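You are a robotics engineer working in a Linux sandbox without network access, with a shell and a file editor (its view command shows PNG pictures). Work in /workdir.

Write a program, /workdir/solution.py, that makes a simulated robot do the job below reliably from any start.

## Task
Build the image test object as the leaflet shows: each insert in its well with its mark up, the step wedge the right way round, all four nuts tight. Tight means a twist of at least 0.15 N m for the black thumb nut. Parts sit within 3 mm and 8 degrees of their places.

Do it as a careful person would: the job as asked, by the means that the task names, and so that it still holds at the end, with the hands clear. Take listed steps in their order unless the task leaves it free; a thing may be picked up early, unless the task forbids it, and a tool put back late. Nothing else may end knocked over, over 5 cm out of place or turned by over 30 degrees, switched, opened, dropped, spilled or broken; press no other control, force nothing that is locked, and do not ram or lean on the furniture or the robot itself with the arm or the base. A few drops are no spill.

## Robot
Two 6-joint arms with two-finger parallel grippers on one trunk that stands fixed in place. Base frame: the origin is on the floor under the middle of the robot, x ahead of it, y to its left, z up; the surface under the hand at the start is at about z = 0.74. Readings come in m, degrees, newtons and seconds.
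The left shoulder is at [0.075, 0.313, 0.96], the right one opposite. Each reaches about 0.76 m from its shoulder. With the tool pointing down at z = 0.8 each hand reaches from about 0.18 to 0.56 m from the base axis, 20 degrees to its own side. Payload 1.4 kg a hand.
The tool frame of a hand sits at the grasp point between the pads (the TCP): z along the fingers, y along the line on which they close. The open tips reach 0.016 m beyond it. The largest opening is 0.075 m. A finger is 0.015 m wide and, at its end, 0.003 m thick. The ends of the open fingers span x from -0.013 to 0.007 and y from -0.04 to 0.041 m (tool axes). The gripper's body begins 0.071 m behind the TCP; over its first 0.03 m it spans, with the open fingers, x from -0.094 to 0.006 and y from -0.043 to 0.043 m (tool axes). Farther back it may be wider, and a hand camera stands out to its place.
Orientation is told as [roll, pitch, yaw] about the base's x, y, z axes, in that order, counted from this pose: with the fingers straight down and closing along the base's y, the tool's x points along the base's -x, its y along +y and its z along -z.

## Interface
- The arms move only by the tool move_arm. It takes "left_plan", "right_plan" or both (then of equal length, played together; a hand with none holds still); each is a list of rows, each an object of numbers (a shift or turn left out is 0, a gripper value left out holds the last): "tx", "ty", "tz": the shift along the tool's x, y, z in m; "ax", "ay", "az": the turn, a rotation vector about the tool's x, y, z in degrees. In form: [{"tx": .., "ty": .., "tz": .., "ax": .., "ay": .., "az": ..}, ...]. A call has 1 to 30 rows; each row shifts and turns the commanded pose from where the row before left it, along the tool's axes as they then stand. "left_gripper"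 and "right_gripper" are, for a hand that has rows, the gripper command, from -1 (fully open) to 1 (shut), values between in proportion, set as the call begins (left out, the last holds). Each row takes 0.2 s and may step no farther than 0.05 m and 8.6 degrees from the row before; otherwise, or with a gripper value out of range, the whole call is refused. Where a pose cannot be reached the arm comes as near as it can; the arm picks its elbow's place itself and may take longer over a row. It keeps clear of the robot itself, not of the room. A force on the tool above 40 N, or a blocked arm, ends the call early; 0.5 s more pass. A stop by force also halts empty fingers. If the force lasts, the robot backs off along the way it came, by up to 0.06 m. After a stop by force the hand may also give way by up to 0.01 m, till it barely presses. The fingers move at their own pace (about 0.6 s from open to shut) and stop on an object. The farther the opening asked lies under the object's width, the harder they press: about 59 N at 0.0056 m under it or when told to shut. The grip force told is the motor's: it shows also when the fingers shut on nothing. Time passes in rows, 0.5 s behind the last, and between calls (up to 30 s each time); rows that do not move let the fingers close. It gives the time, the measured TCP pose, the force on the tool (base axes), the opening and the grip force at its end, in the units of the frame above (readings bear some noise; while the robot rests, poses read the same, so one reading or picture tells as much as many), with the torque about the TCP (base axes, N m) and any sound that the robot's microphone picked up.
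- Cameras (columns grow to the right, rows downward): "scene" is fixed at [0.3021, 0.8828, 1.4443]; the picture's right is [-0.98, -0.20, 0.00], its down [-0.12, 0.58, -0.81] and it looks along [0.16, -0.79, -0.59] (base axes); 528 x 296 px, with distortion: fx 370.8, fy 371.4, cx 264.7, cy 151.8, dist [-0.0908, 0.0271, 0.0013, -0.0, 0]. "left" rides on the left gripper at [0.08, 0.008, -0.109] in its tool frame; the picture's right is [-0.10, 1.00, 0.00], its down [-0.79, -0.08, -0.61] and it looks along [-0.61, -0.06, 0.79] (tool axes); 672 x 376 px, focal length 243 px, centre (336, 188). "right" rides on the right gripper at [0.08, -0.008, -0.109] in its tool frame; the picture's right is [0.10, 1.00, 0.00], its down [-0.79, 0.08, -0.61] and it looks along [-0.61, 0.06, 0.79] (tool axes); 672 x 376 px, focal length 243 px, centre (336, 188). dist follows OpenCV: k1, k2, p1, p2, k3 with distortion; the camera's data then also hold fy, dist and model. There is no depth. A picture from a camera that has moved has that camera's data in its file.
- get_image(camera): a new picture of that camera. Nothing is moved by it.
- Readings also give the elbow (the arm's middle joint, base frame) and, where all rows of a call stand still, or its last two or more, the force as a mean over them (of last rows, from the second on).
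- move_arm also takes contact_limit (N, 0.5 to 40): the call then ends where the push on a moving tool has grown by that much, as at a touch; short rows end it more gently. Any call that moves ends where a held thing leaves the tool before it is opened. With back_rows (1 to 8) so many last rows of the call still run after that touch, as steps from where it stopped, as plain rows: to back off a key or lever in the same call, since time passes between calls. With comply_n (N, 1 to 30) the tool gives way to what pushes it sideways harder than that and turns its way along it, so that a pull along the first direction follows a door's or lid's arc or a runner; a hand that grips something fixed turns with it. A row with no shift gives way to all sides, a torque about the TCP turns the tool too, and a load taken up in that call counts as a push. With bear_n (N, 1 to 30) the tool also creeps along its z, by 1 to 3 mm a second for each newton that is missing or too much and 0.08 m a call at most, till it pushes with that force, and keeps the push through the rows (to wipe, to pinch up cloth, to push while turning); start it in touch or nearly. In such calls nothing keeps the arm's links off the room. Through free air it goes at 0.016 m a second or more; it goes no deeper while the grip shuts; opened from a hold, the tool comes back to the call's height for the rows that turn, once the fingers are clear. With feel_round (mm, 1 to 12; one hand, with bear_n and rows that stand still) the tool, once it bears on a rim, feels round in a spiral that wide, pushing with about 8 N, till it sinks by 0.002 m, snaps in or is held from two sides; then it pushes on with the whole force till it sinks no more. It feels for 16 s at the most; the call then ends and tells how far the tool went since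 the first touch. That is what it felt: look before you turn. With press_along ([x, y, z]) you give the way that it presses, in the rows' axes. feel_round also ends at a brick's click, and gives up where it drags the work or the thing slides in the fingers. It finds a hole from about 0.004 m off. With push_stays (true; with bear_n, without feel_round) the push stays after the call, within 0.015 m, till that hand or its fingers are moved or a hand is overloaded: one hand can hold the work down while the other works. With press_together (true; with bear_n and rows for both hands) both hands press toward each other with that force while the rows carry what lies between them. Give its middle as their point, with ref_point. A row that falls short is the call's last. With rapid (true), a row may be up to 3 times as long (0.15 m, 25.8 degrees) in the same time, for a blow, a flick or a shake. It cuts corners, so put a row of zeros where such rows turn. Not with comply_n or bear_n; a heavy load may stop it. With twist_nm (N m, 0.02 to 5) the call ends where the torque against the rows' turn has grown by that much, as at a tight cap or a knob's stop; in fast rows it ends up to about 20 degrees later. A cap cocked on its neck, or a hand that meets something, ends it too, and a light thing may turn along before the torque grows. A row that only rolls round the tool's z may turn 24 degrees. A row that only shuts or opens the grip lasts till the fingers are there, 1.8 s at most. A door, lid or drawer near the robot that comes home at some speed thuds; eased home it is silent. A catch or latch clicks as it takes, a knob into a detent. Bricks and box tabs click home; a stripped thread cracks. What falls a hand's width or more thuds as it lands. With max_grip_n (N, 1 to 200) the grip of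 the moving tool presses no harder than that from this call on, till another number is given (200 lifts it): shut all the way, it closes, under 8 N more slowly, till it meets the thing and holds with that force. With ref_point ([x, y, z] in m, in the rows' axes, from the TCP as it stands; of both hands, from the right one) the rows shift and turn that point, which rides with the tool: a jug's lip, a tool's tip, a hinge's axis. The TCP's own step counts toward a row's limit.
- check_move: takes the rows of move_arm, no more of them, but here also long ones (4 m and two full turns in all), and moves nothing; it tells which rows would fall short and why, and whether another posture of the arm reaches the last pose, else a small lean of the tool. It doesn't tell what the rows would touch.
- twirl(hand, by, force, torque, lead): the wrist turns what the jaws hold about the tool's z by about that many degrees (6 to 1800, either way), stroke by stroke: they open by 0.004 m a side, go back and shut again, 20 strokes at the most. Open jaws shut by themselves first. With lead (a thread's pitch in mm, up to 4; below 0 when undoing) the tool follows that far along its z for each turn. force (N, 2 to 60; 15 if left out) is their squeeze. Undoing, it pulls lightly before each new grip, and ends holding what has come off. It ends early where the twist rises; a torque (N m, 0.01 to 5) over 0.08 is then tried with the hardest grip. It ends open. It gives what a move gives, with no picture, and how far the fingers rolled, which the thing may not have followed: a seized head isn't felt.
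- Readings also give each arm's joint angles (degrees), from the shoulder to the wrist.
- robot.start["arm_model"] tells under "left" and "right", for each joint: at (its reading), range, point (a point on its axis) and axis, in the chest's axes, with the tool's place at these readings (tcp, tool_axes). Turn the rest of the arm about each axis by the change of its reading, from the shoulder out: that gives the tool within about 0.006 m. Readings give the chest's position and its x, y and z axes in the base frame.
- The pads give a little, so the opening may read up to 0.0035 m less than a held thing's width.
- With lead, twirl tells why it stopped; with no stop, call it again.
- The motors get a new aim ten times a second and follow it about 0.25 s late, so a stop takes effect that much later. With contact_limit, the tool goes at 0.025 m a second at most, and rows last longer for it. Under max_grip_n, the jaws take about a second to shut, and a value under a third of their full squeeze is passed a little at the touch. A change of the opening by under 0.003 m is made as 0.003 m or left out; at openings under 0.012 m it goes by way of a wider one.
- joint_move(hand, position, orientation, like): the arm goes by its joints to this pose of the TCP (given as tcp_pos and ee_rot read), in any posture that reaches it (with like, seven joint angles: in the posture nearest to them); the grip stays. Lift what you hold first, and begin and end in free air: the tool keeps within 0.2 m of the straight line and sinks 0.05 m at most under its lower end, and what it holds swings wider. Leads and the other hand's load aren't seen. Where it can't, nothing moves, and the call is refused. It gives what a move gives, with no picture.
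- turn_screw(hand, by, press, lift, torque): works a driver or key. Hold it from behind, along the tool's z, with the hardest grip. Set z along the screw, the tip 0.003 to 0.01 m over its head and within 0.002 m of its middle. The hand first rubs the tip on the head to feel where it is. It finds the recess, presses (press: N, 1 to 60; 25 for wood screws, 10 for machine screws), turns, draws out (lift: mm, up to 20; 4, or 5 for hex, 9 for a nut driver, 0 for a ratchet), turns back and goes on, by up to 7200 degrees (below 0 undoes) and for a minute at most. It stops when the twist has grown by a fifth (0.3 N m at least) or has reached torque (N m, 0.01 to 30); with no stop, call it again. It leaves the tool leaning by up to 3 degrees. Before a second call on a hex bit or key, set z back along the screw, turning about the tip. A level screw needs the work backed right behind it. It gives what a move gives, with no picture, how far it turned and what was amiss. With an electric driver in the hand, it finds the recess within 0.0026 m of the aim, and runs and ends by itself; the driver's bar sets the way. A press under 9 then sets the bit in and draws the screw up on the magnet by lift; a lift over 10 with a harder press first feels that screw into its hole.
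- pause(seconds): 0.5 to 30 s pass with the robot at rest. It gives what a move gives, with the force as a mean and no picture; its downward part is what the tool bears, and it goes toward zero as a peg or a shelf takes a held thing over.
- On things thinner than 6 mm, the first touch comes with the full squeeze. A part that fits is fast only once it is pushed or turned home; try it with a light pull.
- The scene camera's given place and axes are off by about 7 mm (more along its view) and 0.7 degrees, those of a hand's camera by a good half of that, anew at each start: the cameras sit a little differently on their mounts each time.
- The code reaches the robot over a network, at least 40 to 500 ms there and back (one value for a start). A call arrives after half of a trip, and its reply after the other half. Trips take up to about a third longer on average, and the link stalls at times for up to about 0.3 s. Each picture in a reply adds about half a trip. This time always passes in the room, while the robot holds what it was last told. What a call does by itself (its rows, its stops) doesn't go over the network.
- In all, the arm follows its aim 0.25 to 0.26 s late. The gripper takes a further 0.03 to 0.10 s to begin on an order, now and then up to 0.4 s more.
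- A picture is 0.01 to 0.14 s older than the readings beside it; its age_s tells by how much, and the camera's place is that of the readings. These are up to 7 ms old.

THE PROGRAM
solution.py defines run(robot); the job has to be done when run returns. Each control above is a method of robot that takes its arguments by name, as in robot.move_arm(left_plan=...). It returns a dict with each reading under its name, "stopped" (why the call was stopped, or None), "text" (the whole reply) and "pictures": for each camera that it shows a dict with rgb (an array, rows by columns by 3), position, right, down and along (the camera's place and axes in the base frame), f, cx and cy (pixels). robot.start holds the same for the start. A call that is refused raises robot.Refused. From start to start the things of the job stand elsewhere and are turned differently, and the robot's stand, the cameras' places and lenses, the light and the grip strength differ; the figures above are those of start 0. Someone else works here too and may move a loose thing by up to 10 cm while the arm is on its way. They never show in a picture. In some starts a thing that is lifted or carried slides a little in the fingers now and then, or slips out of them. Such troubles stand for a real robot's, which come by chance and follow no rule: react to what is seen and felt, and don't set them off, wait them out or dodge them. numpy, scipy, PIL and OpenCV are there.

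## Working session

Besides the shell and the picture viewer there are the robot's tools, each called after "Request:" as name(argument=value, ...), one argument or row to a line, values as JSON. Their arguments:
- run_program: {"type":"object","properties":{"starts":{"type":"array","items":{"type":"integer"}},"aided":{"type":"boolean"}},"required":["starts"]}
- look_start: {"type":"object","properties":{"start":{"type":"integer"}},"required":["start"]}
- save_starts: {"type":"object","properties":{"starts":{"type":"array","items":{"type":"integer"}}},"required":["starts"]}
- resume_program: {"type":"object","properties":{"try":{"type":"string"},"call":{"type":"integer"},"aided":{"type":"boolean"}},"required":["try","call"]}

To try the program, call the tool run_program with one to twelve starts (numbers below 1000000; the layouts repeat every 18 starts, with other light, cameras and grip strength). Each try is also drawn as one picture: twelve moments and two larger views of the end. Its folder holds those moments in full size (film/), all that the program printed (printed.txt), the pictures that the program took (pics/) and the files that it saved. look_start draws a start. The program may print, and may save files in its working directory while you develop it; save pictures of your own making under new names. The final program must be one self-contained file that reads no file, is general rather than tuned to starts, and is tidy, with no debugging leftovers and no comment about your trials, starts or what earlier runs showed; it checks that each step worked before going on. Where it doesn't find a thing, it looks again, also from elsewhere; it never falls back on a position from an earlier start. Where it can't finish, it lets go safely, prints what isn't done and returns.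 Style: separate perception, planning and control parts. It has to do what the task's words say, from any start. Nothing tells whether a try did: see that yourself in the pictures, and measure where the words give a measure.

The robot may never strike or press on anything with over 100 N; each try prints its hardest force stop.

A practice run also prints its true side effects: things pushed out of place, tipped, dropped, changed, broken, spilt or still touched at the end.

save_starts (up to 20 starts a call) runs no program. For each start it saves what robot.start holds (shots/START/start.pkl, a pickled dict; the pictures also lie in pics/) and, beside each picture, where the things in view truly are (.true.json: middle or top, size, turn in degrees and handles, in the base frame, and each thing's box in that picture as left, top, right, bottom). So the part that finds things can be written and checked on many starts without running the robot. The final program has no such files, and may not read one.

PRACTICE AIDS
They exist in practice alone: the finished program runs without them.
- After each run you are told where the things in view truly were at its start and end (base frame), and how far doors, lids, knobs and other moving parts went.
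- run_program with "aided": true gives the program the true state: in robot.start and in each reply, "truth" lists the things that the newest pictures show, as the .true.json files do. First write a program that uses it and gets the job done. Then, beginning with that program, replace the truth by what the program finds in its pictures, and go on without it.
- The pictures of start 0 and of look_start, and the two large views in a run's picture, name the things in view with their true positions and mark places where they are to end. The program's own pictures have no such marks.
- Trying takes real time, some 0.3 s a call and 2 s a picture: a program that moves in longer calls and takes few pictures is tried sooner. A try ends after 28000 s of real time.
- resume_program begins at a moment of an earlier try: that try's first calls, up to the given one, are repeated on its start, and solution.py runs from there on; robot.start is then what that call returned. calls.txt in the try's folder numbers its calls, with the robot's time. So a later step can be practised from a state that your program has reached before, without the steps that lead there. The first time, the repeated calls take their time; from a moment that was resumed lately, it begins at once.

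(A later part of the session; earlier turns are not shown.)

View /workdir/tmp/s0_scene.png

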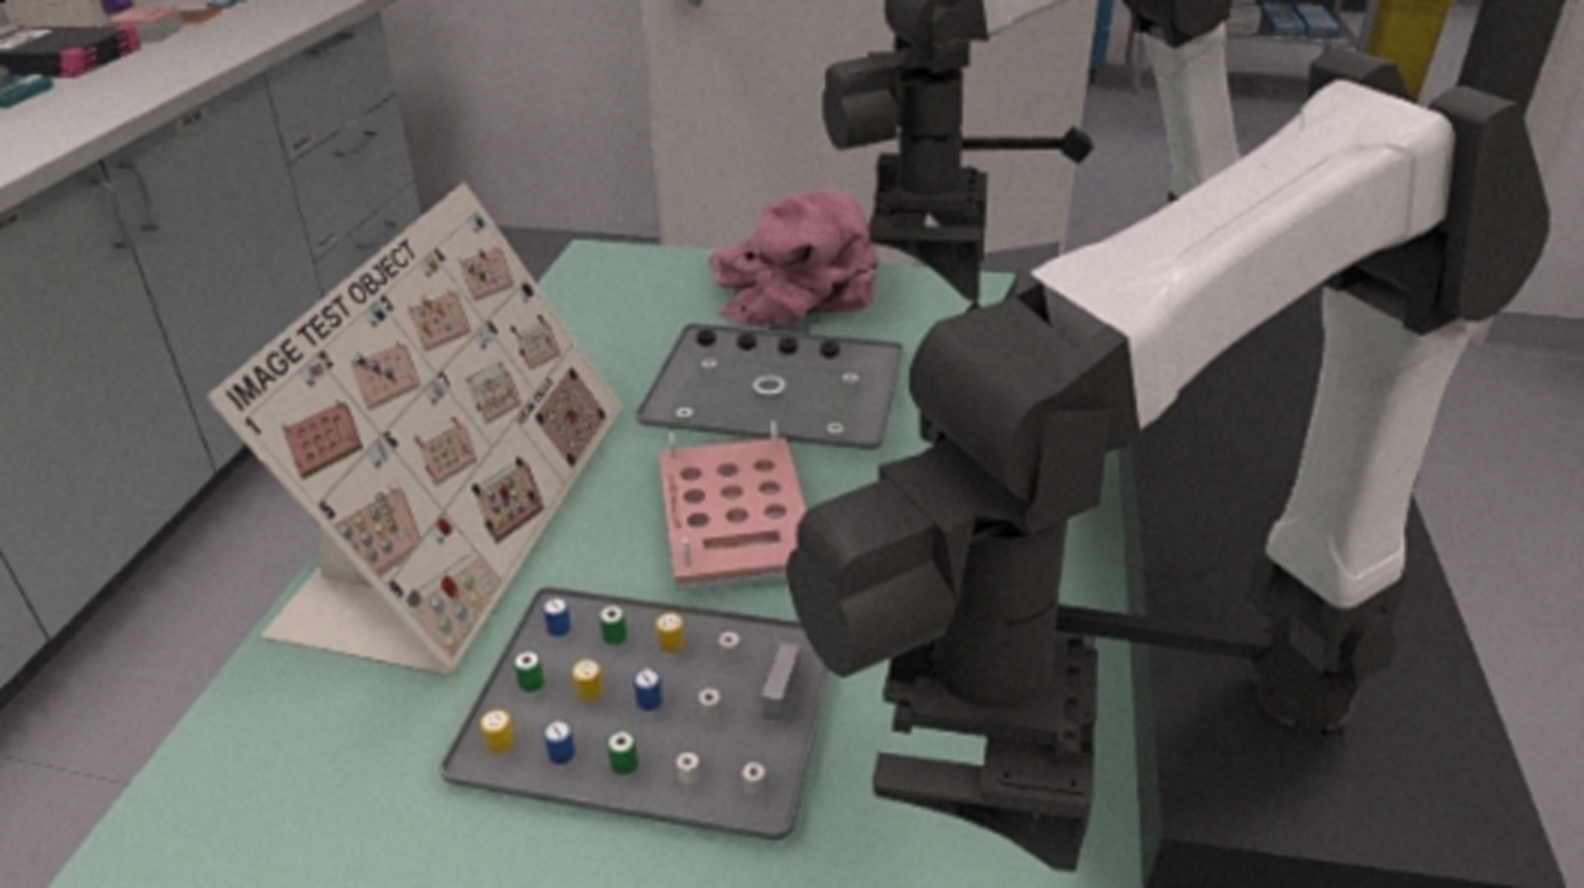

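View /workdir/tmp/s0_right.png

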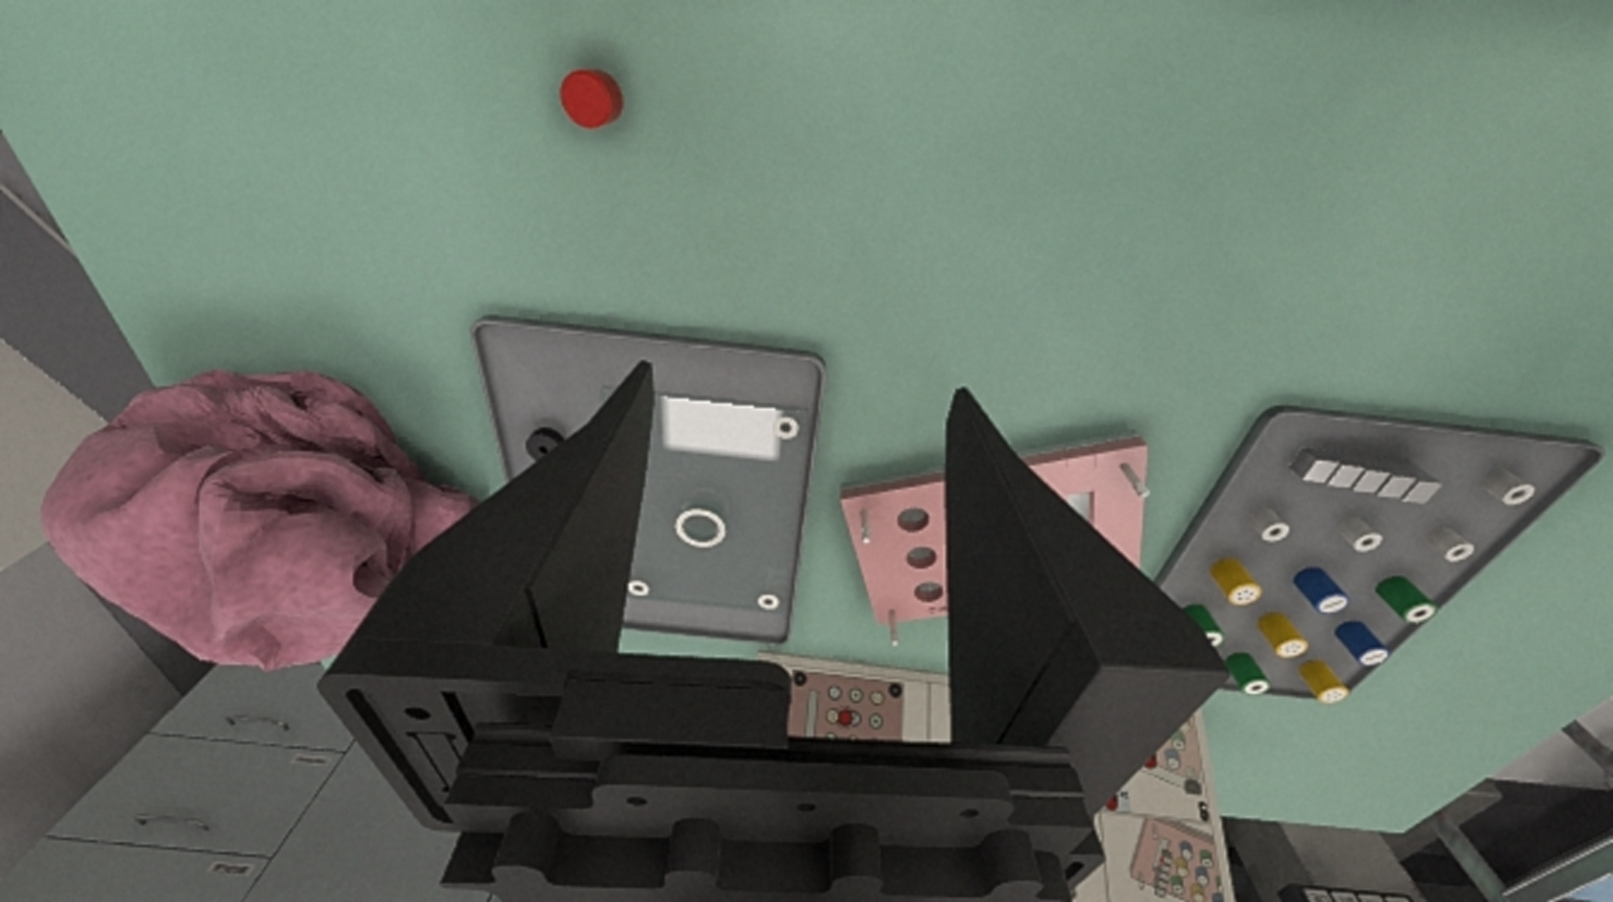

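View /workdir/tmp/scenes_a.png

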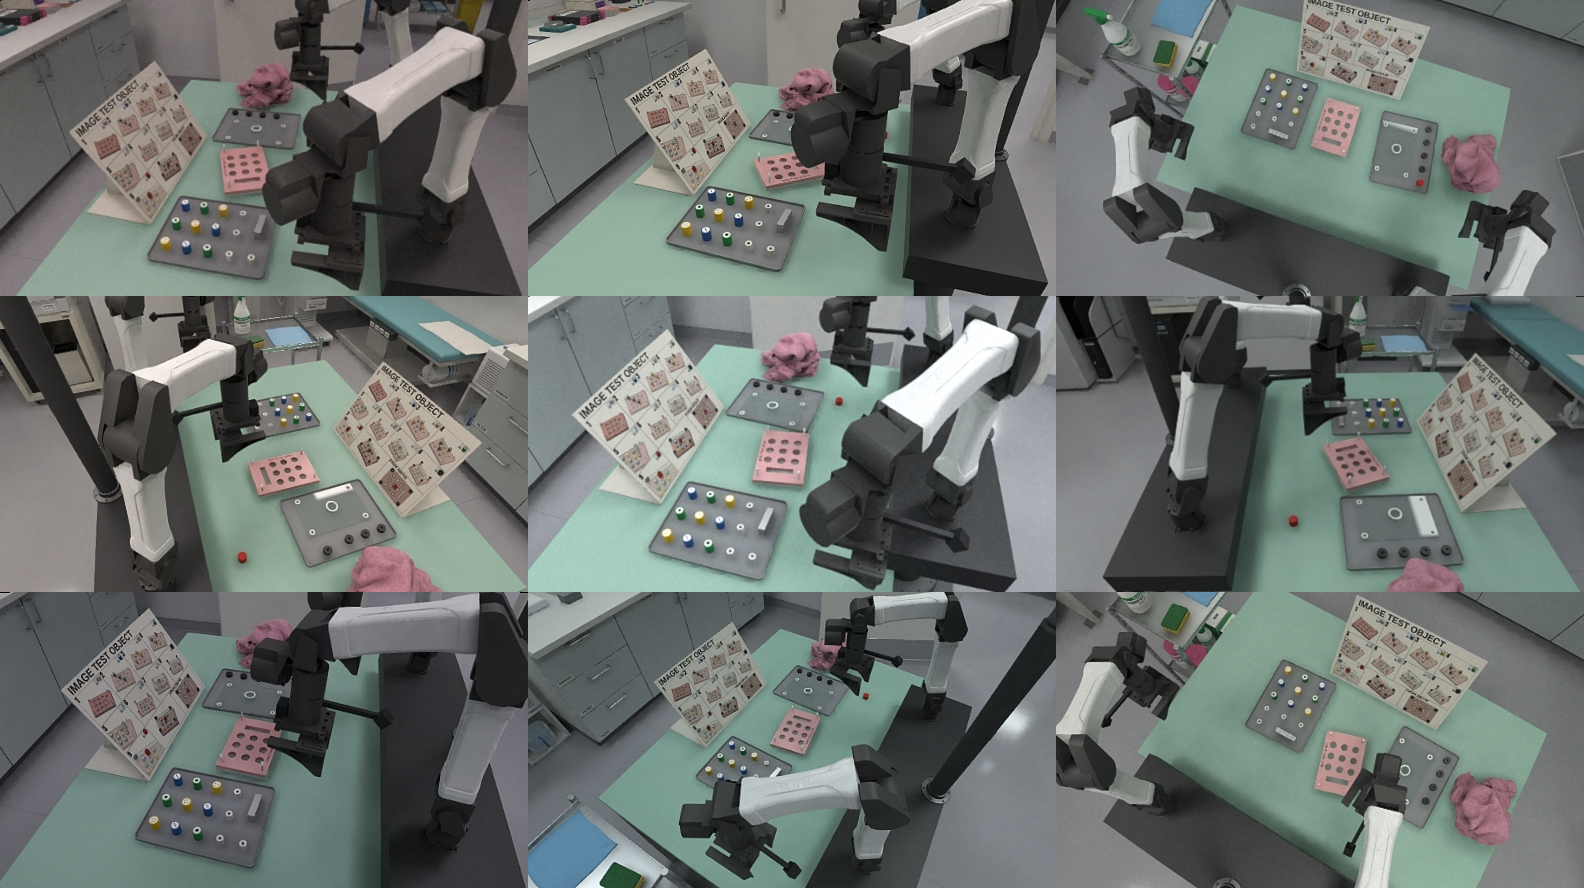

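View /workdir/tmp/scenes_b.png

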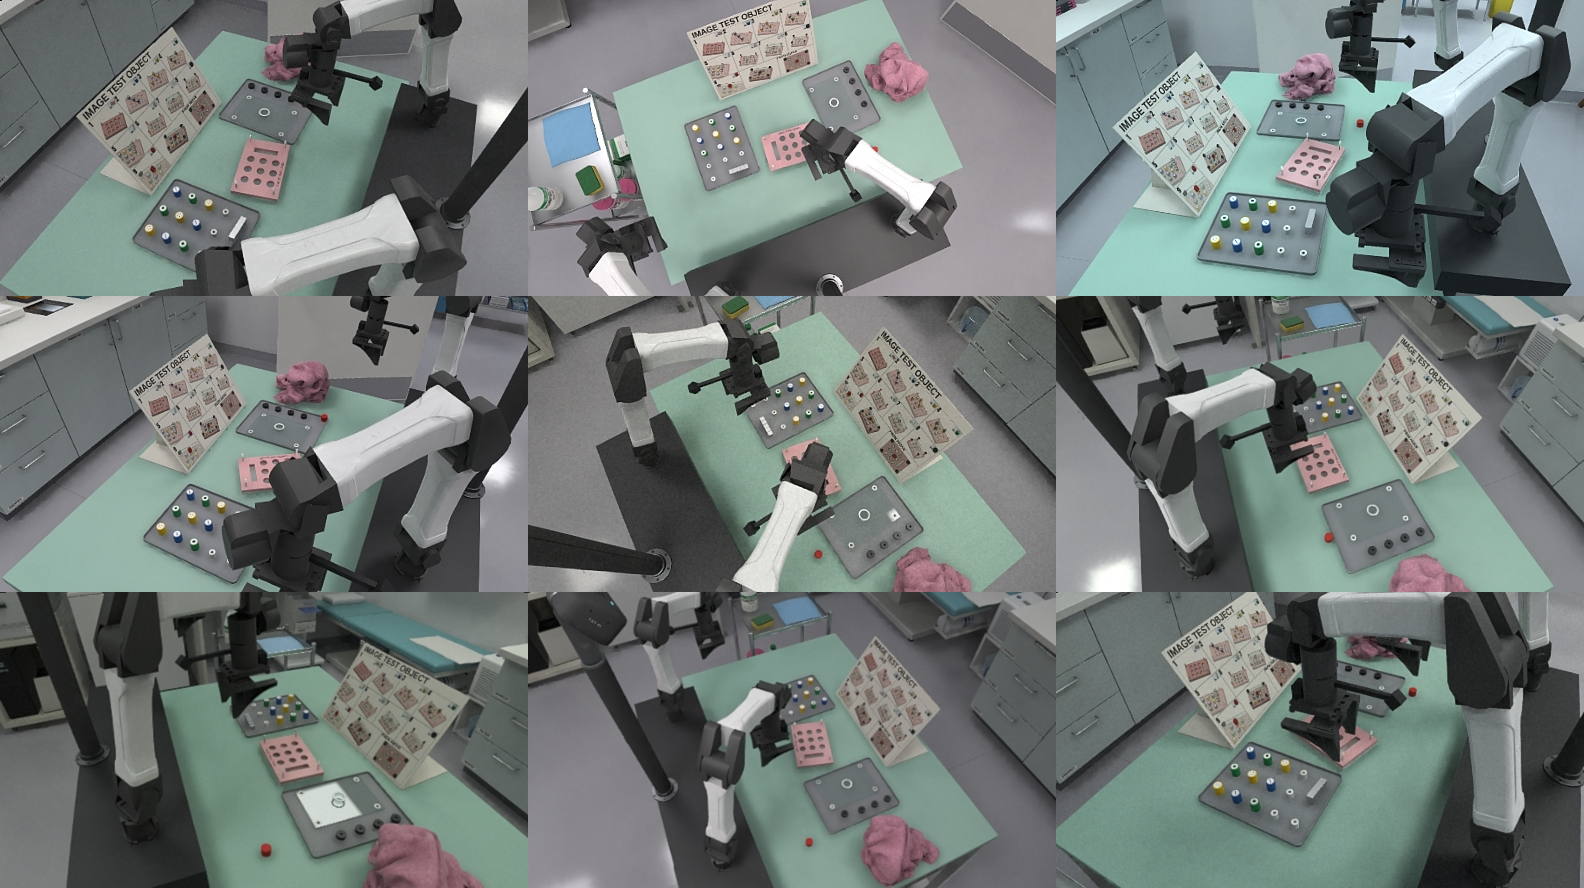

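View /workdir/runs/002_start1/pics/000_right.png

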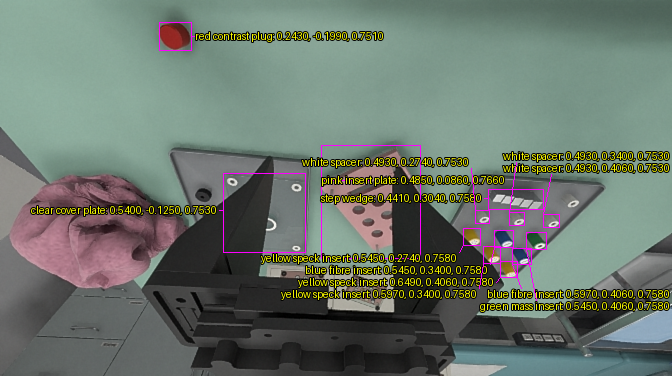

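```bash
cd /workdir; python3 -c "
import json,pickle
for i in range(18):
    d=pickle.load(open(f'shots/{i}/start.pkl','rb'))
    print('==',i, d['left_tcp_pos'], d['right_tcp_pos'], d['pictures']['scene']['position'], d['pictures']['left']['f'], d['pictures']['right']['f'], d['pictures']['left']['cx'], [k for k in d['pictures']['left']])
    T={}
    for c in ['scene','left','right']:
        for t in json.load(open(f'shots/{i}/pics/000_{c}.true.json'))['things']:
            T[(t['name'],tuple(t['centre']))]=t
    for t in T.values():
        if i<3 or 'insert' not in t['name'] or 'plate' in t['name']:
            if i>=3 and 'spacer' in t['name']: continue
            print('  ',t['name'],t['centre'],t['size'],t['yaw'],t['tilt'],t['foot_top_z'], {k:v for k,v in t.items() if k not in ('name','centre','size','yaw','tilt','foot_top_z','box')})
"
```

```text
== 0 [0.2338, 0.4946, 0.9633] [0.3179, -0.1011, 0.9638] [0.3021 0.8828 1.4443] 243.3 243.3 336.0 ['position', 'right', 'down', 'along', 'f', 'cx', 'cy', 'age_s', 'rgb']
   pink insert plate [0.534, 0.039, 0.766] [0.2, 0.135, 0.051] 111.0 0 [0.74, 0.791] {}
   blue fibre insert [0.545, 0.29, 0.758] [0.022, 0.022, 0.028] -90.0 0 [0.744, 0.772] {}
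   yellow speck insert [0.649, 0.356, 0.758] [0.022, 0.022, 0.028] -90.0 0 [0.744, 0.772] {}
   green mass insert [0.597, 0.224, 0.758] [0.022, 0.022, 0.028] -90.0 0 [0.744, 0.772] {}
   green mass insert [0.649, 0.29, 0.758] [0.022, 0.022, 0.028] -90.0 0 [0.744, 0.772] {}
   blue fibre insert [0.597, 0.356, 0.758] [0.022, 0.022, 0.028] -90.0 0 [0.744, 0.772] {}
   yellow speck insert [0.545, 0.224, 0.758] [0.022, 0.022, 0.028] -90.0 0 [0.744, 0.772] {}
   yellow speck insert [0.597, 0.29, 0.758] [0.022, 0.022, 0.028] -90.0 0 [0.744, 0.772] {}
   green mass insert [0.545, 0.356, 0.758] [0.022, 0.022, 0.028] -90.0 0 [0.744, 0.772] {}
   blue fibre insert [0.649, 0.224, 0.758] [0.022, 0.022, 0.028] -90.0 0 [0.744, 0.772] {}
   step wedge [0.441, 0.254, 0.758] [0.016, 0.072, 0.028] 0.0 0 [0.744, 0.772] {}
   clear cover plate [0.545, -0.176, 0.753] [0.2, 0.135, 0.019] 0.0 0 [0.744, 0.763] {}
   red contrast plug [0.282, -0.231, 0.751] [0.024, 0.024, 0.022] 0.0 0 [0.74, 0.762] {}
   white spacer [0.493, 0.356, 0.753] [0.016, 0.016, 0.018] -90.0 0 [0.744, 0.762] {}
   white spacer [0.493, 0.29, 0.753] [0.016, 0.016, 0.018] -90.0 0 [0.744, 0.762] {}
   white spacer [0.493, 0.224, 0.753] [0.016, 0.016, 0.018] -90.0 0 [0.744, 0.762] {}
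== 1 [0.2148, 0.5151, 0.9855] [0.2715, -0.015, 0.9638] [0.2414 0.9491 1.3763] 243.3 243.3 336.0 ['position', 'right', 'down', 'along', 'f', 'cx', 'cy', 'age_s', 'rgb']
   pink insert plate [0.485, 0.086, 0.766] [0.2, 0.135, 0.051] -144.0 0 [0.74, 0.791] {}
   blue fibre insert [0.545, 0.34, 0.758] [0.022, 0.022, 0.028] -90.0 0 [0.744, 0.772] {}
   yellow speck insert [0.649, 0.406, 0.758] [0.022, 0.022, 0.028] -90.0 0 [0.744, 0.772] {}
   green mass insert [0.597, 0.274, 0.758] [0.022, 0.022, 0.028] -90.0 0 [0.744, 0.772] {}
   green mass insert [0.649, 0.34, 0.758] [0.022, 0.022, 0.028] -90.0 0 [0.744, 0.772] {}
   blue fibre insert [0.597, 0.406, 0.758] [0.022, 0.022, 0.028] -90.0 0 [0.744, 0.772] {}
   yellow speck insert [0.545, 0.274, 0.758] [0.022, 0.022, 0.028] -90.0 0 [0.744, 0.772] {}
   yellow speck insert [0.597, 0.34, 0.758] [0.022, 0.022, 0.028] -90.0 0 [0.744, 0.772] {}
   green mass insert [0.545, 0.406, 0.758] [0.022, 0.022, 0.028] -90.0 0 [0.744, 0.772] {}
   blue fibre insert [0.649, 0.274, 0.758] [0.022, 0.022, 0.028] -90.0 0 [0.744, 0.772] {}
   step wedge [0.441, 0.304, 0.758] [0.016, 0.072, 0.028] 0.0 0 [0.744, 0.772] {}
   clear cover plate [0.54, -0.125, 0.753] [0.2, 0.135, 0.019] -2.0 0 [0.744, 0.763] {}
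   red contrast plug [0.243, -0.199, 0.751] [0.024, 0.024, 0.022] -148.0 0 [0.74, 0.762] {}
   white spacer [0.493, 0.406, 0.753] [0.016, 0.016, 0.018] -90.0 0 [0.744, 0.762] {}
   white spacer [0.493, 0.34, 0.753] [0.016, 0.016, 0.018] -90.0 0 [0.744, 0.762] {}
   white spacer [0.493, 0.274, 0.753] [0.016, 0.016, 0.018] -90.0 0 [0.744, 0.762] {}
== 2 [0.2369, 0.4928, 0.9624] [0.283, -0.43, 0.9596] [ 2.045e-01 -1.200e-03  1.847e+00] 243.3 243.3 336.0 ['position', 'right', 'down', 'along', 'f', 'cx', 'cy', 'age_s', 'rgb']
   pink insert plate [0.537, 0.061, 0.766] [0.2, 0.135, 0.051] -179.0 0 [0.74, 0.791] {}
   blue fibre insert [0.545, 0.29, 0.758] [0.022, 0.022, 0.028] -90.0 0 [0.744, 0.772] {}
   yellow speck insert [0.649, 0.356, 0.758] [0.022, 0.022, 0.028] -90.0 0 [0.744, 0.772] {}
   green mass insert [0.597, 0.224, 0.758] [0.022, 0.022, 0.028] -90.0 0 [0.744, 0.772] {}
   green mass insert [0.649, 0.29, 0.758] [0.022, 0.022, 0.028] -90.0 0 [0.744, 0.772] {}
   blue fibre insert [0.597, 0.356, 0.758] [0.022, 0.022, 0.028] -90.0 0 [0.744, 0.772] {}
   yellow speck insert [0.545, 0.224, 0.758] [0.022, 0.022, 0.028] -90.0 0 [0.744, 0.772] {}
   yellow speck insert [0.597, 0.29, 0.758] [0.022, 0.022, 0.028] -90.0 0 [0.744, 0.772] {}
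   green mass insert [0.545, 0.356, 0.758] [0.022, 0.022, 0.028] -90.0 0 [0.744, 0.772] {}
   blue fibre insert [0.649, 0.224, 0.758] [0.022, 0.022, 0.028] -90.0 0 [0.744, 0.772] {}
   step wedge [0.441, 0.254, 0.758] [0.016, 0.072, 0.028] 0.0 0 [0.744, 0.772] {}
   clear cover plate [0.529, -0.175, 0.753] [0.2, 0.135, 0.019] 5.0 0 [0.744, 0.763] {}
   red contrast plug [0.436, -0.292, 0.755] [0.024, 0.024, 0.022] -85.0 0 [0.744, 0.766] {}
   white spacer [0.493, 0.224, 0.753] [0.016, 0.016, 0.018] -90.0 0 [0.744, 0.762] {}
   black thumb nut [0.643, -0.273, 0.751] [0.024, 0.024, 0.014] -85.0 0 [0.744, 0.758] {}
   black thumb nut [0.591, -0.277, 0.751] [0.024, 0.024, 0.014] -85.0 0 [0.744, 0.758] {}
== 3 [0.2397, 0.4923, 0.986] [0.2603, -0.0771, 1.0032] [ 0.1898 -0.614   1.5304] 243.3 243.3 336.0 ['position', 'right', 'down', 'along', 'f', 'cx', 'cy', 'age_s', 'rgb']
   pink insert plate [0.456, -0.005, 0.766] [0.2, 0.135, 0.051] 179.0 0 [0.74, 0.791] {}
   step wedge [0.441, 0.254, 0.758] [0.016, 0.072, 0.028] 0.0 0 [0.744, 0.772] {}
   clear cover plate [0.545, -0.176, 0.753] [0.2, 0.135, 0.019] 0.0 0 [0.744, 0.763] {}
   red contrast plug [0.253, -0.242, 0.751] [0.024, 0.024, 0.022] 144.0 0 [0.74, 0.762] {}
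== 4 [0.194, 0.5212, 0.9626] [0.2708, -0.0221, 0.9638] [0.2518 0.8497 1.4896] 243.3 243.3 336.0 ['position', 'right', 'down', 'along', 'f', 'cx', 'cy', 'age_s', 'rgb']
   pink insert plate [0.463, 0.134, 0.766] [0.2, 0.135, 0.051] 98.0 0 [0.74, 0.791] {}
   step wedge [0.441, 0.354, 0.758] [0.016, 0.072, 0.028] 0.0 0 [0.744, 0.772] {}
   clear cover plate [0.556, -0.079, 0.753] [0.2, 0.135, 0.019] -4.0 0 [0.744, 0.763] {}
   red contrast plug [0.35, -0.17, 0.751] [0.024, 0.024, 0.022] -40.0 0 [0.74, 0.762] {}
== 5 [0.2502, 0.4781, 0.9951] [0.3233, -0.0838, 0.9634] [ 0.3365 -0.7482  1.428 ] 243.3 243.3 336.0 ['position', 'right', 'down', 'along', 'f', 'cx', 'cy', 'age_s', 'rgb']
   pink insert plate [0.462, -0.017, 0.766] [0.2, 0.135, 0.051] 108.0 0 [0.74, 0.791] {}
   step wedge [0.441, 0.204, 0.758] [0.016, 0.072, 0.028] 0.0 0 [0.744, 0.772] {}
   clear cover plate [0.545, -0.226, 0.753] [0.2, 0.135, 0.019] 0.0 0 [0.744, 0.763] {}
   red contrast plug [0.282, -0.229, 0.751] [0.024, 0.024, 0.022] 0.0 0 [0.74, 0.762] {}
== 6 [0.313, 0.2423, 0.9626] [0.2641, -0.0665, 0.9935] [0.3217 0.7302 1.4651] 243.3 243.3 336.0 ['position', 'right', 'down', 'along', 'f', 'cx', 'cy', 'age_s', 'rgb']
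   pink insert plate [0.504, 0.044, 0.766] [0.2, 0.135, 0.051] -93.0 0 [0.74, 0.791] {}
   step wedge [0.446, 0.243, 0.758] [0.016, 0.072, 0.028] -1.0 0 [0.744, 0.772] {}
   clear cover plate [0.561, -0.168, 0.753] [0.2, 0.135, 0.019] -1.0 0 [0.744, 0.763] {}
   red contrast plug [0.33, -0.184, 0.751] [0.024, 0.024, 0.022] 27.0 0 [0.74, 0.762] {}
== 7 [0.2729, 0.4525, 0.9612] [0.2908, -0.1624, 0.9964] [0.1113 0.5943 1.661 ] 243.3 243.3 336.0 ['position', 'right', 'down', 'along', 'f', 'cx', 'cy', 'age_s', 'rgb']
   pink insert plate [0.478, -0.064, 0.766] [0.2, 0.135, 0.051] -81.0 0 [0.74, 0.791] {}
   step wedge [0.441, 0.154, 0.758] [0.016, 0.072, 0.028] 0.0 0 [0.744, 0.772] {}
   clear cover plate [0.545, -0.276, 0.753] [0.2, 0.135, 0.019] 0.0 0 [0.744, 0.763] {}
   red contrast plug [0.319, -0.384, 0.751] [0.024, 0.024, 0.022] 58.0 0 [0.74, 0.762] {}
== 8 [0.2752, 0.4483, 0.9627] [0.3359, -0.2049, 0.9631] [ 0.269  -0.1231  1.8671] 243.3 243.3 336.0 ['position', 'right', 'down', 'along', 'f', 'cx', 'cy', 'age_s', 'rgb']
   pink insert plate [0.457, -0.084, 0.766] [0.2, 0.135, 0.051] -162.0 0 [0.74, 0.791] {}
   step wedge [0.446, 0.123, 0.758] [0.016, 0.072, 0.028] 4.0 0 [0.744, 0.772] {}
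   clear cover plate [0.545, -0.276, 0.753] [0.2, 0.135, 0.019] 0.0 0 [0.744, 0.763] {}
   red contrast plug [0.304, -0.333, 0.751] [0.024, 0.024, 0.022] -118.0 0 [0.74, 0.762] {}
== 9 [0.253, 0.4762, 0.9838] [0.3141, -0.1079, 0.9629] [0.1905 0.5821 1.6438] 243.3 243.3 336.0 ['position', 'right', 'down', 'along', 'f', 'cx', 'cy', 'age_s', 'rgb']
   pink insert plate [0.467, -0.003, 0.766] [0.2, 0.135, 0.051] -78.0 0 [0.74, 0.791] {}
   step wedge [0.441, 0.204, 0.758] [0.016, 0.072, 0.028] 0.0 0 [0.744, 0.772] {}
   clear cover plate [0.551, -0.211, 0.753] [0.2, 0.135, 0.019] -2.0 0 [0.744, 0.763] {}
   red contrast plug [0.444, -0.315, 0.755] [0.024, 0.024, 0.022] -92.0 0 [0.744, 0.766] {}
== 10 [0.2708, 0.4558, 0.9618] [0.3041, -0.1362, 0.9634] [0.2687 0.0139 1.8758] 243.3 243.3 336.0 ['position', 'right', 'down', 'along', 'f', 'cx', 'cy', 'age_s', 'rgb']
   pink insert plate [0.45, -0.059, 0.766] [0.2, 0.135, 0.051] 86.0 0 [0.74, 0.791] {}
   step wedge [0.441, 0.154, 0.758] [0.016, 0.072, 0.028] 0.0 0 [0.744, 0.772] {}
   clear cover plate [0.55, -0.277, 0.753] [0.2, 0.135, 0.019] 3.0 0 [0.744, 0.763] {}
   red contrast plug [0.323, -0.352, 0.751] [0.024, 0.024, 0.022] -147.0 0 [0.74, 0.762] {}
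== 11 [0.2321, 0.4957, 0.9619] [0.316, -0.1078, 0.9625] [0.3211 0.8528 1.4543] 243.3 243.3 336.0 ['position', 'right', 'down', 'along', 'f', 'cx', 'cy', 'age_s', 'rgb']
   pink insert plate [0.472, 0.034, 0.766] [0.2, 0.135, 0.051] -105.0 0 [0.74, 0.791] {}
   step wedge [0.441, 0.254, 0.758] [0.016, 0.072, 0.028] 0.0 0 [0.744, 0.772] {}
   clear cover plate [0.545, -0.176, 0.753] [0.2, 0.135, 0.019] 0.0 0 [0.744, 0.763] {}
   red contrast plug [0.345, -0.203, 0.751] [0.024, 0.024, 0.022] 143.0 0 [0.74, 0.762] {}
== 12 [0.2213, 0.5077, 0.9627] [0.2944, -0.4138, 0.9592] [0.1782 0.7713 1.5057] 243.3 243.3 336.0 ['position', 'right', 'down', 'along', 'f', 'cx', 'cy', 'age_s', 'rgb']
   pink insert plate [0.477, 0.081, 0.766] [0.2, 0.135, 0.051] 33.0 0 [0.74, 0.791] {}
   step wedge [0.441, 0.301, 0.758] [0.016, 0.072, 0.028] 0.0 0 [0.744, 0.772] {}
   clear cover plate [0.545, -0.126, 0.753] [0.2, 0.135, 0.019] 0.0 0 [0.744, 0.763] {}
   red contrast plug [0.42, -0.255, 0.755] [0.024, 0.024, 0.022] 78.0 0 [0.744, 0.766] {}
   black thumb nut [0.649, -0.234, 0.751] [0.024, 0.024, 0.014] -90.0 0 [0.744, 0.758] {}
== 13 [0.3547, 0.2753, 0.9637] [0.3206, -0.0892, 0.9635] [ 0.2349 -0.2234  1.7456] 243.3 243.3 336.0 ['position', 'right', 'down', 'along', 'f', 'cx', 'cy', 'age_s', 'rgb']
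   pink insert plate [0.485, 0.04, 0.766] [0.2, 0.135, 0.051] -101.0 0 [0.74, 0.791] {}
   step wedge [0.437, 0.255, 0.758] [0.016, 0.072, 0.028] -2.0 0 [0.744, 0.772] {}
   clear cover plate [0.545, -0.176, 0.753] [0.2, 0.135, 0.019] 0.0 0 [0.744, 0.763] {}
   red contrast plug [0.357, -0.199, 0.751] [0.024, 0.024, 0.022] -97.0 0 [0.74, 0.762] {}
== 14 [0.2683, 0.4591, 0.9614] [0.301, -0.1393, 0.963] [ 0.2443 -0.6005  1.6117] 243.3 243.3 336.0 ['position', 'right', 'down', 'along', 'f', 'cx', 'cy', 'age_s', 'rgb']
   pink insert plate [0.454, -0.053, 0.766] [0.2, 0.135, 0.051] 90.0 0 [0.74, 0.791] {}
   step wedge [0.441, 0.154, 0.758] [0.016, 0.072, 0.028] 0.0 0 [0.744, 0.772] {}
   clear cover plate [0.545, -0.276, 0.753] [0.2, 0.135, 0.019] 0.0 0 [0.744, 0.763] {}
   red contrast plug [0.392, -0.306, 0.751] [0.024, 0.024, 0.022] -173.0 0 [0.74, 0.762] {}
== 15 [0.2713, 0.4505, 1.0201] [0.299, -0.1461, 1.0194] [ 0.1442 -0.7869  1.3916] 243.3 243.3 336.0 ['position', 'right', 'down', 'along', 'f', 'cx', 'cy', 'age_s', 'rgb']
   pink insert plate [0.494, -0.076, 0.766] [0.2, 0.135, 0.051] -93.0 0 [0.74, 0.791] {}
   step wedge [0.441, 0.154, 0.758] [0.016, 0.072, 0.028] 0.0 0 [0.744, 0.772] {}
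   clear cover plate [0.545, -0.281, 0.753] [0.2, 0.135, 0.019] -3.0 0 [0.744, 0.763] {}
   red contrast plug [0.307, -0.36, 0.751] [0.024, 0.024, 0.022] -179.0 0 [0.74, 0.762] {}
== 16 [0.2397, 0.4918, 0.9628] [0.2655, -0.0566, 0.9642] [ 0.1095 -0.7211  1.9118] 243.3 243.3 336.0 ['position', 'right', 'down', 'along', 'f', 'cx', 'cy', 'age_s', 'rgb']
   pink insert plate [0.508, 0.04, 0.766] [0.2, 0.135, 0.051] -106.0 0 [0.74, 0.791] {}
   step wedge [0.445, 0.246, 0.758] [0.016, 0.072, 0.028] 1.0 0 [0.744, 0.772] {}
   clear cover plate [0.545, -0.176, 0.753] [0.2, 0.135, 0.019] 0.0 0 [0.744, 0.763] {}
   red contrast plug [0.33, -0.315, 0.751] [0.024, 0.024, 0.022] 53.0 0 [0.74, 0.762] {}
== 17 [0.3674, 0.2239, 0.9638] [0.3174, -0.0986, 0.9638] [0.179  0.6772 1.4207] 243.3 243.3 336.0 ['position', 'right', 'down', 'along', 'f', 'cx', 'cy', 'age_s', 'rgb']
   pink insert plate [0.491, 0.016, 0.766] [0.2, 0.135, 0.051] 161.0 0 [0.74, 0.791] {}
   step wedge [0.441, 0.204, 0.758] [0.016, 0.072, 0.028] 0.0 0 [0.744, 0.772] {}
   clear cover plate [0.537, -0.2, 0.753] [0.2, 0.135, 0.019] 0.0 0 [0.744, 0.763] {}
   red contrast plug [0.357, -0.276, 0.751] [0.024, 0.024, 0.022] 29.0 0 [0.74, 0.762] {}
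```

```bash
cd /workdir; cat > kin.py <<'EOF'
import numpy as np
from scipy.spatial.transform import Rotation as Rot
R0=np.diag([-1.,1,-1])
def rot(v): return Rot.from_rotvec(v).as_matrix()
def rpy(r,p,y): return Rot.from_euler('xyz',[r,p,y],degrees=True).as_matrix()@R0
def to_rpy(R): return Rot.from_matrix(R@R0).as_euler('xyz',degrees=True)
class Chain:
    def __init__(s,start,hand):
        m=start['arm_model'][hand]; k=[0,1,3,4,5,6]
        s.at=np.array(m['at'])[k]; s.rng=np.array(m['range'])[k]
        s.pt=np.array(m['point'])[k]+start['chest position']; s.ax=np.array(m['axis'])[k]
        s.ax/=np.linalg.norm(s.ax,axis=1)[:,None]
        s.tcp=np.array(m['tcp'])+start['chest position']; s.R=Rot.from_matrix(np.array(m['tool_axes']).T).as_matrix()
    def fk(s,q,full=False):
        R=np.eye(3); t=np.zeros(3); P=[];A=[]
        for i in range(6):
            p=R@s.pt[i]+t; a=R@s.ax[i]; P.append(p);A.append(a)
            D=rot(a*np.radians(q[i]-s.at[i])); R=D@R; t=D@(t-p)+p
        if full: return R@s.tcp+t,R@s.R,np.array(P),np.array(A)
        return R@s.tcp+t,R@s.R
    def ik(s,p,R,q=None):
        q=np.array(s.at if q is None else q,float)
        for it in range(80):
            c,Rc,P,A=s.fk(q,True)
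            e=np.r_[p-c,0.3*Rot.from_matrix(R@Rc.T).as_rotvec()]
            if np.linalg.norm(e)<1e-5: break
            J=np.vstack([np.cross(A,c-P).T,0.3*A.T])
            dq=J.T@np.linalg.solve(J@J.T+1e-4*np.eye(6),e)
            dq*=min(1,0.3/np.abs(dq).max())
            q=np.clip(q+np.degrees(dq),s.rng[:,0],s.rng[:,1])
        return q,np.linalg.norm(e)
EOF
python3 -c "
import pickle,numpy as np,cv2
from kin import *
np.set_printoptions(precision=3,suppress=True)
d=pickle.load(open('shots/0/start.pkl','rb'))
L=Chain(d,'left')
for tilt in [0,10,20,30,40]:
  for yaw in [0,60,90]:
    q=None
    for x in np.arange(0.35,0.8,0.005):
        q2,e=L.ik(np.array([x,0.3,0.765]),rot([0,-np.radians(tilt),0])@rpy(0,0,yaw),q)
        if e>1e-3: break
        q=q2
    print(tilt,yaw,round(x-0.005,3),q)
# leaflet corners from the top views
def back(pic,uv,z):
    K=np.array([[pic['f'],0,pic['cx']],[0,pic['fy'],pic['cy']],[0,0,1]])
    n=cv2.undistortPoints(np.array(uv,float).reshape(-1,1,2),K,pic['dist']).reshape(-1,2)
    r=n[:,:1]*pic['right']+n[:,1:]*pic['down']+pic['along']
    return pic['position']+r*((z-pic['position'][2])/r[:,2])[:,None]
pic=d['pictures']['scene']
print(back(pic,np.array([[450,668],[620,410]])/3,0.745))
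for z in [0.9,0.93,0.96]: print(back(pic,np.array([[210,400],[465,185]])/3,z))
print(back(pic,np.array([[660,450],[785,435],[675,582]])/3,0.756))
"

```

```text
0 0 0.55 [ 0.036 83.025 17.701 79.275 90.005  0.037]
0 60 0.57 [-4.059 81.614 20.576 77.811 90.005 55.942]
0 90 0.59 [-4.708 79.502 24.868 75.632 90.005 85.293]
10 0 0.59 [ 0.035 79.171 24.635 66.195 90.012  0.035]
10 60 0.61 [-3.978 78.917 26.013 65.095 89.316 56.083]
10 90 0.635 [-4.57  85.369 13.75  70.867 89.214 85.51 ]
20 0 0.635 [ 0.034 83.754 16.086 60.16  90.019  0.032]
20 60 0.655 [-3.865 85.138 14.964 59.941 88.686 56.368]
20 90 0.675 [-4.472 83.573 19.866 56.618 88.479 85.797]
30 0 0.675 [ 0.033 80.958 24.229 44.813 90.024  0.029]
30 60 0.695 [-3.783 84.844 18.793 46.418 88.118 56.723]
30 90 0.715 [-4.364 88.54  13.75  47.738 87.833 86.229]
40 0 0.715 [ 0.032 83.414 23.258 33.329 90.029  0.025]
40 60 0.73 [-3.725 84.009 25.244 30.808 87.616 57.145]
40 90 0.75 [-4.277 91.218 13.75  35.021 87.279 86.742]
[[ 0.718  0.303  0.745]
 [ 0.701 -0.102  0.745]]
[[ 0.99   0.173  0.9  ]
 [ 0.973 -0.334  0.9  ]]
[[ 0.952  0.213  0.93 ]
 [ 0.936 -0.267  0.93 ]]
[[ 0.914  0.252  0.96 ]
 [ 0.899 -0.2    0.96 ]]
[[ 0.629 -0.022  0.756]
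 [ 0.505 -0.075  0.756]
 [ 0.556  0.172  0.756]]
```

```bash
cd /workdir; cat > dev.py <<'EOF'
import numpy as np, pickle, time
from kin import *
np.set_printoptions(precision=4,suppress=True,linewidth=160)
class Arm:
    def __init__(s,robot,hand):
        s.r=robot; s.h=hand; s.last=robot.start; s.sync()
    def pose(s,d=None):
        d=d or s.last
        return np.array(d[s.h+'_tcp_pos']),rpy(*d[s.h+'_ee_rot'])
    def sync(s): s.p,s.R=s.pose()
    def rows(s,p,R,step=0.04,turn=8,n=None):
        rv=Rot.from_matrix(s.R.T@R).as_rotvec()
        n=n or max(1,int(np.ceil(max(np.linalg.norm(p-s.p)/step,np.degrees(np.linalg.norm(rv))/turn))))
        out=[];Rc=s.R
        for i in range(n):
            t=Rc.T@(p-s.p)/n; a=np.degrees(rv)/n
            out.append(dict(tx=t[0],ty=t[1],tz=t[2],ax=a[0],ay=a[1],az=a[2])); Rc=Rc@rot(rv/n)
        return [{k:float(v) for k,v in r.items()} for r in out]
    def go(s,p,R=None,grip=None,step=0.04,turn=8,n=None,still=0,**kw):
        p=np.array(p,float); R=s.R if R is None else R
        rows=s.rows(p,R,step,turn,n)+[{}]*still
        while rows:
            k={s.h+'_plan':rows[:30]}; rows=rows[30:]
            if grip is not None: k[s.h+'_gripper']=grip
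            s.last=s.r.move_arm(**k,**kw)
        s.p,s.R=p,R
        return s.last
    def show(s,tag=''):
        p,R=s.pose(); d=s.last
        print(tag,'t',d['clock'],'cmd',s.p,'err mm',(p-s.p)*1e3,'rot',np.degrees(Rot.from_matrix(R@s.R.T).as_rotvec()).round(2),'F',d[s.h+'_contact_force'],'T',d[s.h+'_wrist_torque'],'w',d[s.h+'_grip_width'],d[s.h+'_gripper_force'],d['stopped'])
EOF
cat > solution.py <<'EOF'
import sys,os,time
sys.path.insert(0,'/workdir')
from dev import *
def run(robot):
    print(os.getcwd(), [a for a in dir(robot) if not a.startswith('_')])
    L=Arm(robot,'left'); Rr=Arm(robot,'right')
    T=lambda t,y=0: rot([0,0,np.radians(y)])@rot([0,-np.radians(t),0])@R0
    log=[]
    def snap(A):
        d=robot.get_image(camera=A.h); log.append((A.h,A.last,d)); return d
    d=L.go([0.45,0.3,0.96],T(10)); L.show(); print(d['text']); print(d['pictures'].keys())
    d=snap(L); print(d['text'], d.keys())
    for p,t,y in [([0.6,0.29,0.9],20,0),([0.72,0.22,0.96],45,-10),([0.75,0.22,0.89],60,-10),([0.72,0.1,0.96],45,-15),([0.745,0.1,0.89],60,-15),([0.7,0.02,0.96],45,-20),([0.73,0.02,0.89],60,-20),([0.6,0.1,0.93],25,-20),([0.55,0.05,0.86],10,-20),([0.4,0.35,0.96],0,0)]:
        L.go(p,T(t,y)); L.show(); snap(L)
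    for p,t,y in [([0.56,-0.2,0.9],10,0),([0.72,-0.05,0.96],45,15),([0.745,-0.05,0.89],60,15),([0.55,0.03,0.88],15,30),([0.4,-0.3,0.96],0,0)]:
        Rr.go(p,T(t,y)); Rr.show(); snap(Rr)
    pickle.dump(log,open('log.pkl','wb'))
EOF
```

```text
(no output)
```

Request:
run_program(
  starts=[0],
  aided=true,
)

```text
start 0: the program ran to its end; ended at 28 s after 32 calls; force stops 0; side effects: none; picture: runs/003_start0/film.png
truly, at the start (base frame, m): pink insert plate middle [0.534, 0.039, 0.766], turned 111.0 degrees; blue fibre insert middle [0.545, 0.29, 0.758], turned -90.0 degrees; yellow speck insert middle [0.649, 0.356, 0.758], turned -90.0 degrees; green mass insert middle [0.597, 0.224, 0.758], turned -90.0 degrees; green mass insert middle [0.649, 0.29, 0.758], turned -90.0 degrees; blue fibre insert middle [0.597, 0.356, 0.758], turned -90.0 degrees; yellow speck insert middle [0.545, 0.224, 0.758], turned -90.0 degrees; yellow speck insert middle [0.597, 0.29, 0.758], turned -90.0 degrees; green mass insert middle [0.545, 0.356, 0.758], turned -90.0 degrees; blue fibre insert middle [0.649, 0.224, 0.758], turned -90.0 degrees; step wedge middle [0.441, 0.254, 0.758], turned 0.0 degrees; clear cover plate middle [0.545, -0.176, 0.753], turned 0.0 degrees; red contrast plug middle [0.282, -0.231, 0.751], turned 0.0 degrees; white spacer middle [0.493, 0.356, 0.753], turned -90.0 degrees; white spacer middle [0.493, 0.29, 0.753], turned -90.0 degrees; white spacer middle [0.493, 0.224, 0.753], turned -90.0 degrees
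truly, at the end (base frame, m): pink insert plate middle [0.534, 0.039, 0.766], turned 111.0 degrees; blue fibre insert middle [0.545, 0.29, 0.758], turned -90.0 degrees; yellow speck insert middle [0.649, 0.356, 0.758], turned -90.0 degrees; green mass insert middle [0.597, 0.224, 0.758], turned -90.0 degrees; green mass insert middle [0.649, 0.29, 0.758], turned -90.0 degrees; blue fibre insert middle [0.597, 0.356, 0.758], turned -90.0 degrees; yellow speck insert middle [0.545, 0.224, 0.758], turned -90.0 degrees; yellow speck insert middle [0.597, 0.29, 0.758], turned -90.0 degrees; green mass insert middle [0.545, 0.356, 0.758], turned -90.0 degrees; blue fibre insert middle [0.649, 0.224, 0.758], turned -90.0 degrees; step wedge middle [0.441, 0.254, 0.758], turned 0.0 degrees; clear cover plate middle [0.545, -0.176, 0.753], turned 0.0 degrees; red contrast plug middle [0.282, -0.231, 0.751], turned 0.0 degrees; white spacer middle [0.493, 0.356, 0.753], turned -90.0 degrees; white spacer middle [0.493, 0.29, 0.753], turned -90.0 degrees; white spacer middle [0.493, 0.224, 0.753], turned -90.0 degrees
ht_gripper_force: 0.0
right_joint angles: [33.1, 19.2, 0.0, 85.7, 74.5, 89.5, 33.2]
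right_elbow: [0.1491, -0.2421, 1.209]
left joints allow a turn about the tool's z of: [120.0, -120.0]
chest position: [-0.0, 0.0003, 0.9599]
chest axes: [[1.0, 0.0, 0.0], [0.0, 1.0, 0.0], [0.0, 0.0, 1.0]]
dict_keys([])
taken dict_keys(['stopped', 'text', 'taken', 'truth', 'pictures'])
 t 4.1 cmd [0.6  0.29 0.9 ] err mm [-0.5  0.5  1.8] rot [-0.38  0.   -0.24] F [-6.6, 0.4, -0.7] T [-0.02, -0.05, -0.03] w 0.0749 0.0 None
 t 5.4 cmd [0.72 0.22 0.96] err mm [-96.8  57.6 -43. ] rot [ 1.6  19.15  8.19] F [2.0, -0.7, -0.1] T [0.04, 0.04, 0.07] w 0.0749 0.1 None
 t 6.8 cmd [0.75 0.22 0.89] err mm [-120.2   60.3  -56.7] rot [ 1.74 19.64  8.01] F [5.2, -0.5, -0.8] T [0.0, 0.06, -0.02] w 0.0749 0.0 None
 t 8.6 cmd [0.72 0.1  0.96] err mm [-84.3  83.7 -73.4] rot [ 1.25 16.25  8.63] F [-0.5, 0.3, -0.4] T [0.0, -0.04, -0.02] w 0.0749 0.0 None
 t 9.9 cmd [0.745 0.1   0.89 ] err mm [-103.1   87.9  -80.5] rot [ 1.42 16.81  9.19] F [5.7, -0.3, -0.4] T [-0.02, 0.07, -0.02] w 0.0749 0.0 None
 t 11.4 cmd [0.7  0.02 0.96] err mm [-69.9  93.7 -76.4] rot [ 1.41 13.79  9.63] F [-0.5, 0.1, 0.8] T [0.05, -0.03, -0.05] w 0.0749 0.1 None
 t 12.8 cmd [0.73 0.02 0.89] err mm [-89.2  95.5 -86.5] rot [ 0.86 14.72  9.4 ] F [4.6, -2.1, -0.1] T [-0.03, 0.04, 0.02] w 0.0749 0.0 None
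 t 14.8 cmd [0.6  0.1  0.93] err mm [-91.6  73.6 -57.2] rot [ 1.59 15.11  9.81] F [-0.3, 0.1, -0.8] T [-0.02, -0.03, 0.02] w 0.0749 0.2 None
 t 16.3 cmd [0.55 0.05 0.86] err mm [-93.3  68.5 -33. ] rot [ 1.3  14.06  9.62] F [-1.2, 0.4, 0.6] T [0.03, -0.03, -0.07] w 0.0749 0.0 None
 t 19.0 cmd [0.4  0.35 0.96] err mm [-109.3   34.6    7. ] rot [ 0.91 14.75  9.66] F [1.5, 0.1, -0.6] T [0.01, -0.06, 0.08] w 0.0749 0.0 None
 t 21.3 cmd [ 0.56 -0.2   0.9 ] err mm [3.8 9.  3. ] rot [ 1.26 -3.7  -0.13] F [-1.7, -1.2, -0.9] T [0.1, -0.31, 0.02] w 0.0749 0.1 None
 t 22.4 cmd [ 0.72 -0.05  0.96] err mm [-162.2 -140.5  -66.6] rot [ -3.83  33.17 -14.29] F [3.8, 0.8, 0.0] T [0.04, -0.1, -0.04] w 0.0749 0.1 None
 t 23.8 cmd [ 0.745 -0.05   0.89 ] err mm [-209.4 -147.3  -65.2] rot [ -4.38  34.52 -14.14] F [5.1, 1.4, -0.6] T [0.01, 0.09, -0.03] w 0.0749 0.1 None
 t 26.0 cmd [0.55 0.03 0.88] err mm [-117.8 -114.2   17.8] rot [  0.22  21.08 -16.08] F [-8.2, -3.1, -2.2] T [0.18, -0.41, -0.02] w 0.0749 0.0 None
 t 27.5 cmd [ 0.4  -0.3   0.96] err mm [-19.2 141.7 -25. ] rot [ 4.77 10.64  5.1 ] F [5.7, 2.1, 0.0] T [0.12, -0.33, -0.01] w 0.0749 0.0 None
```

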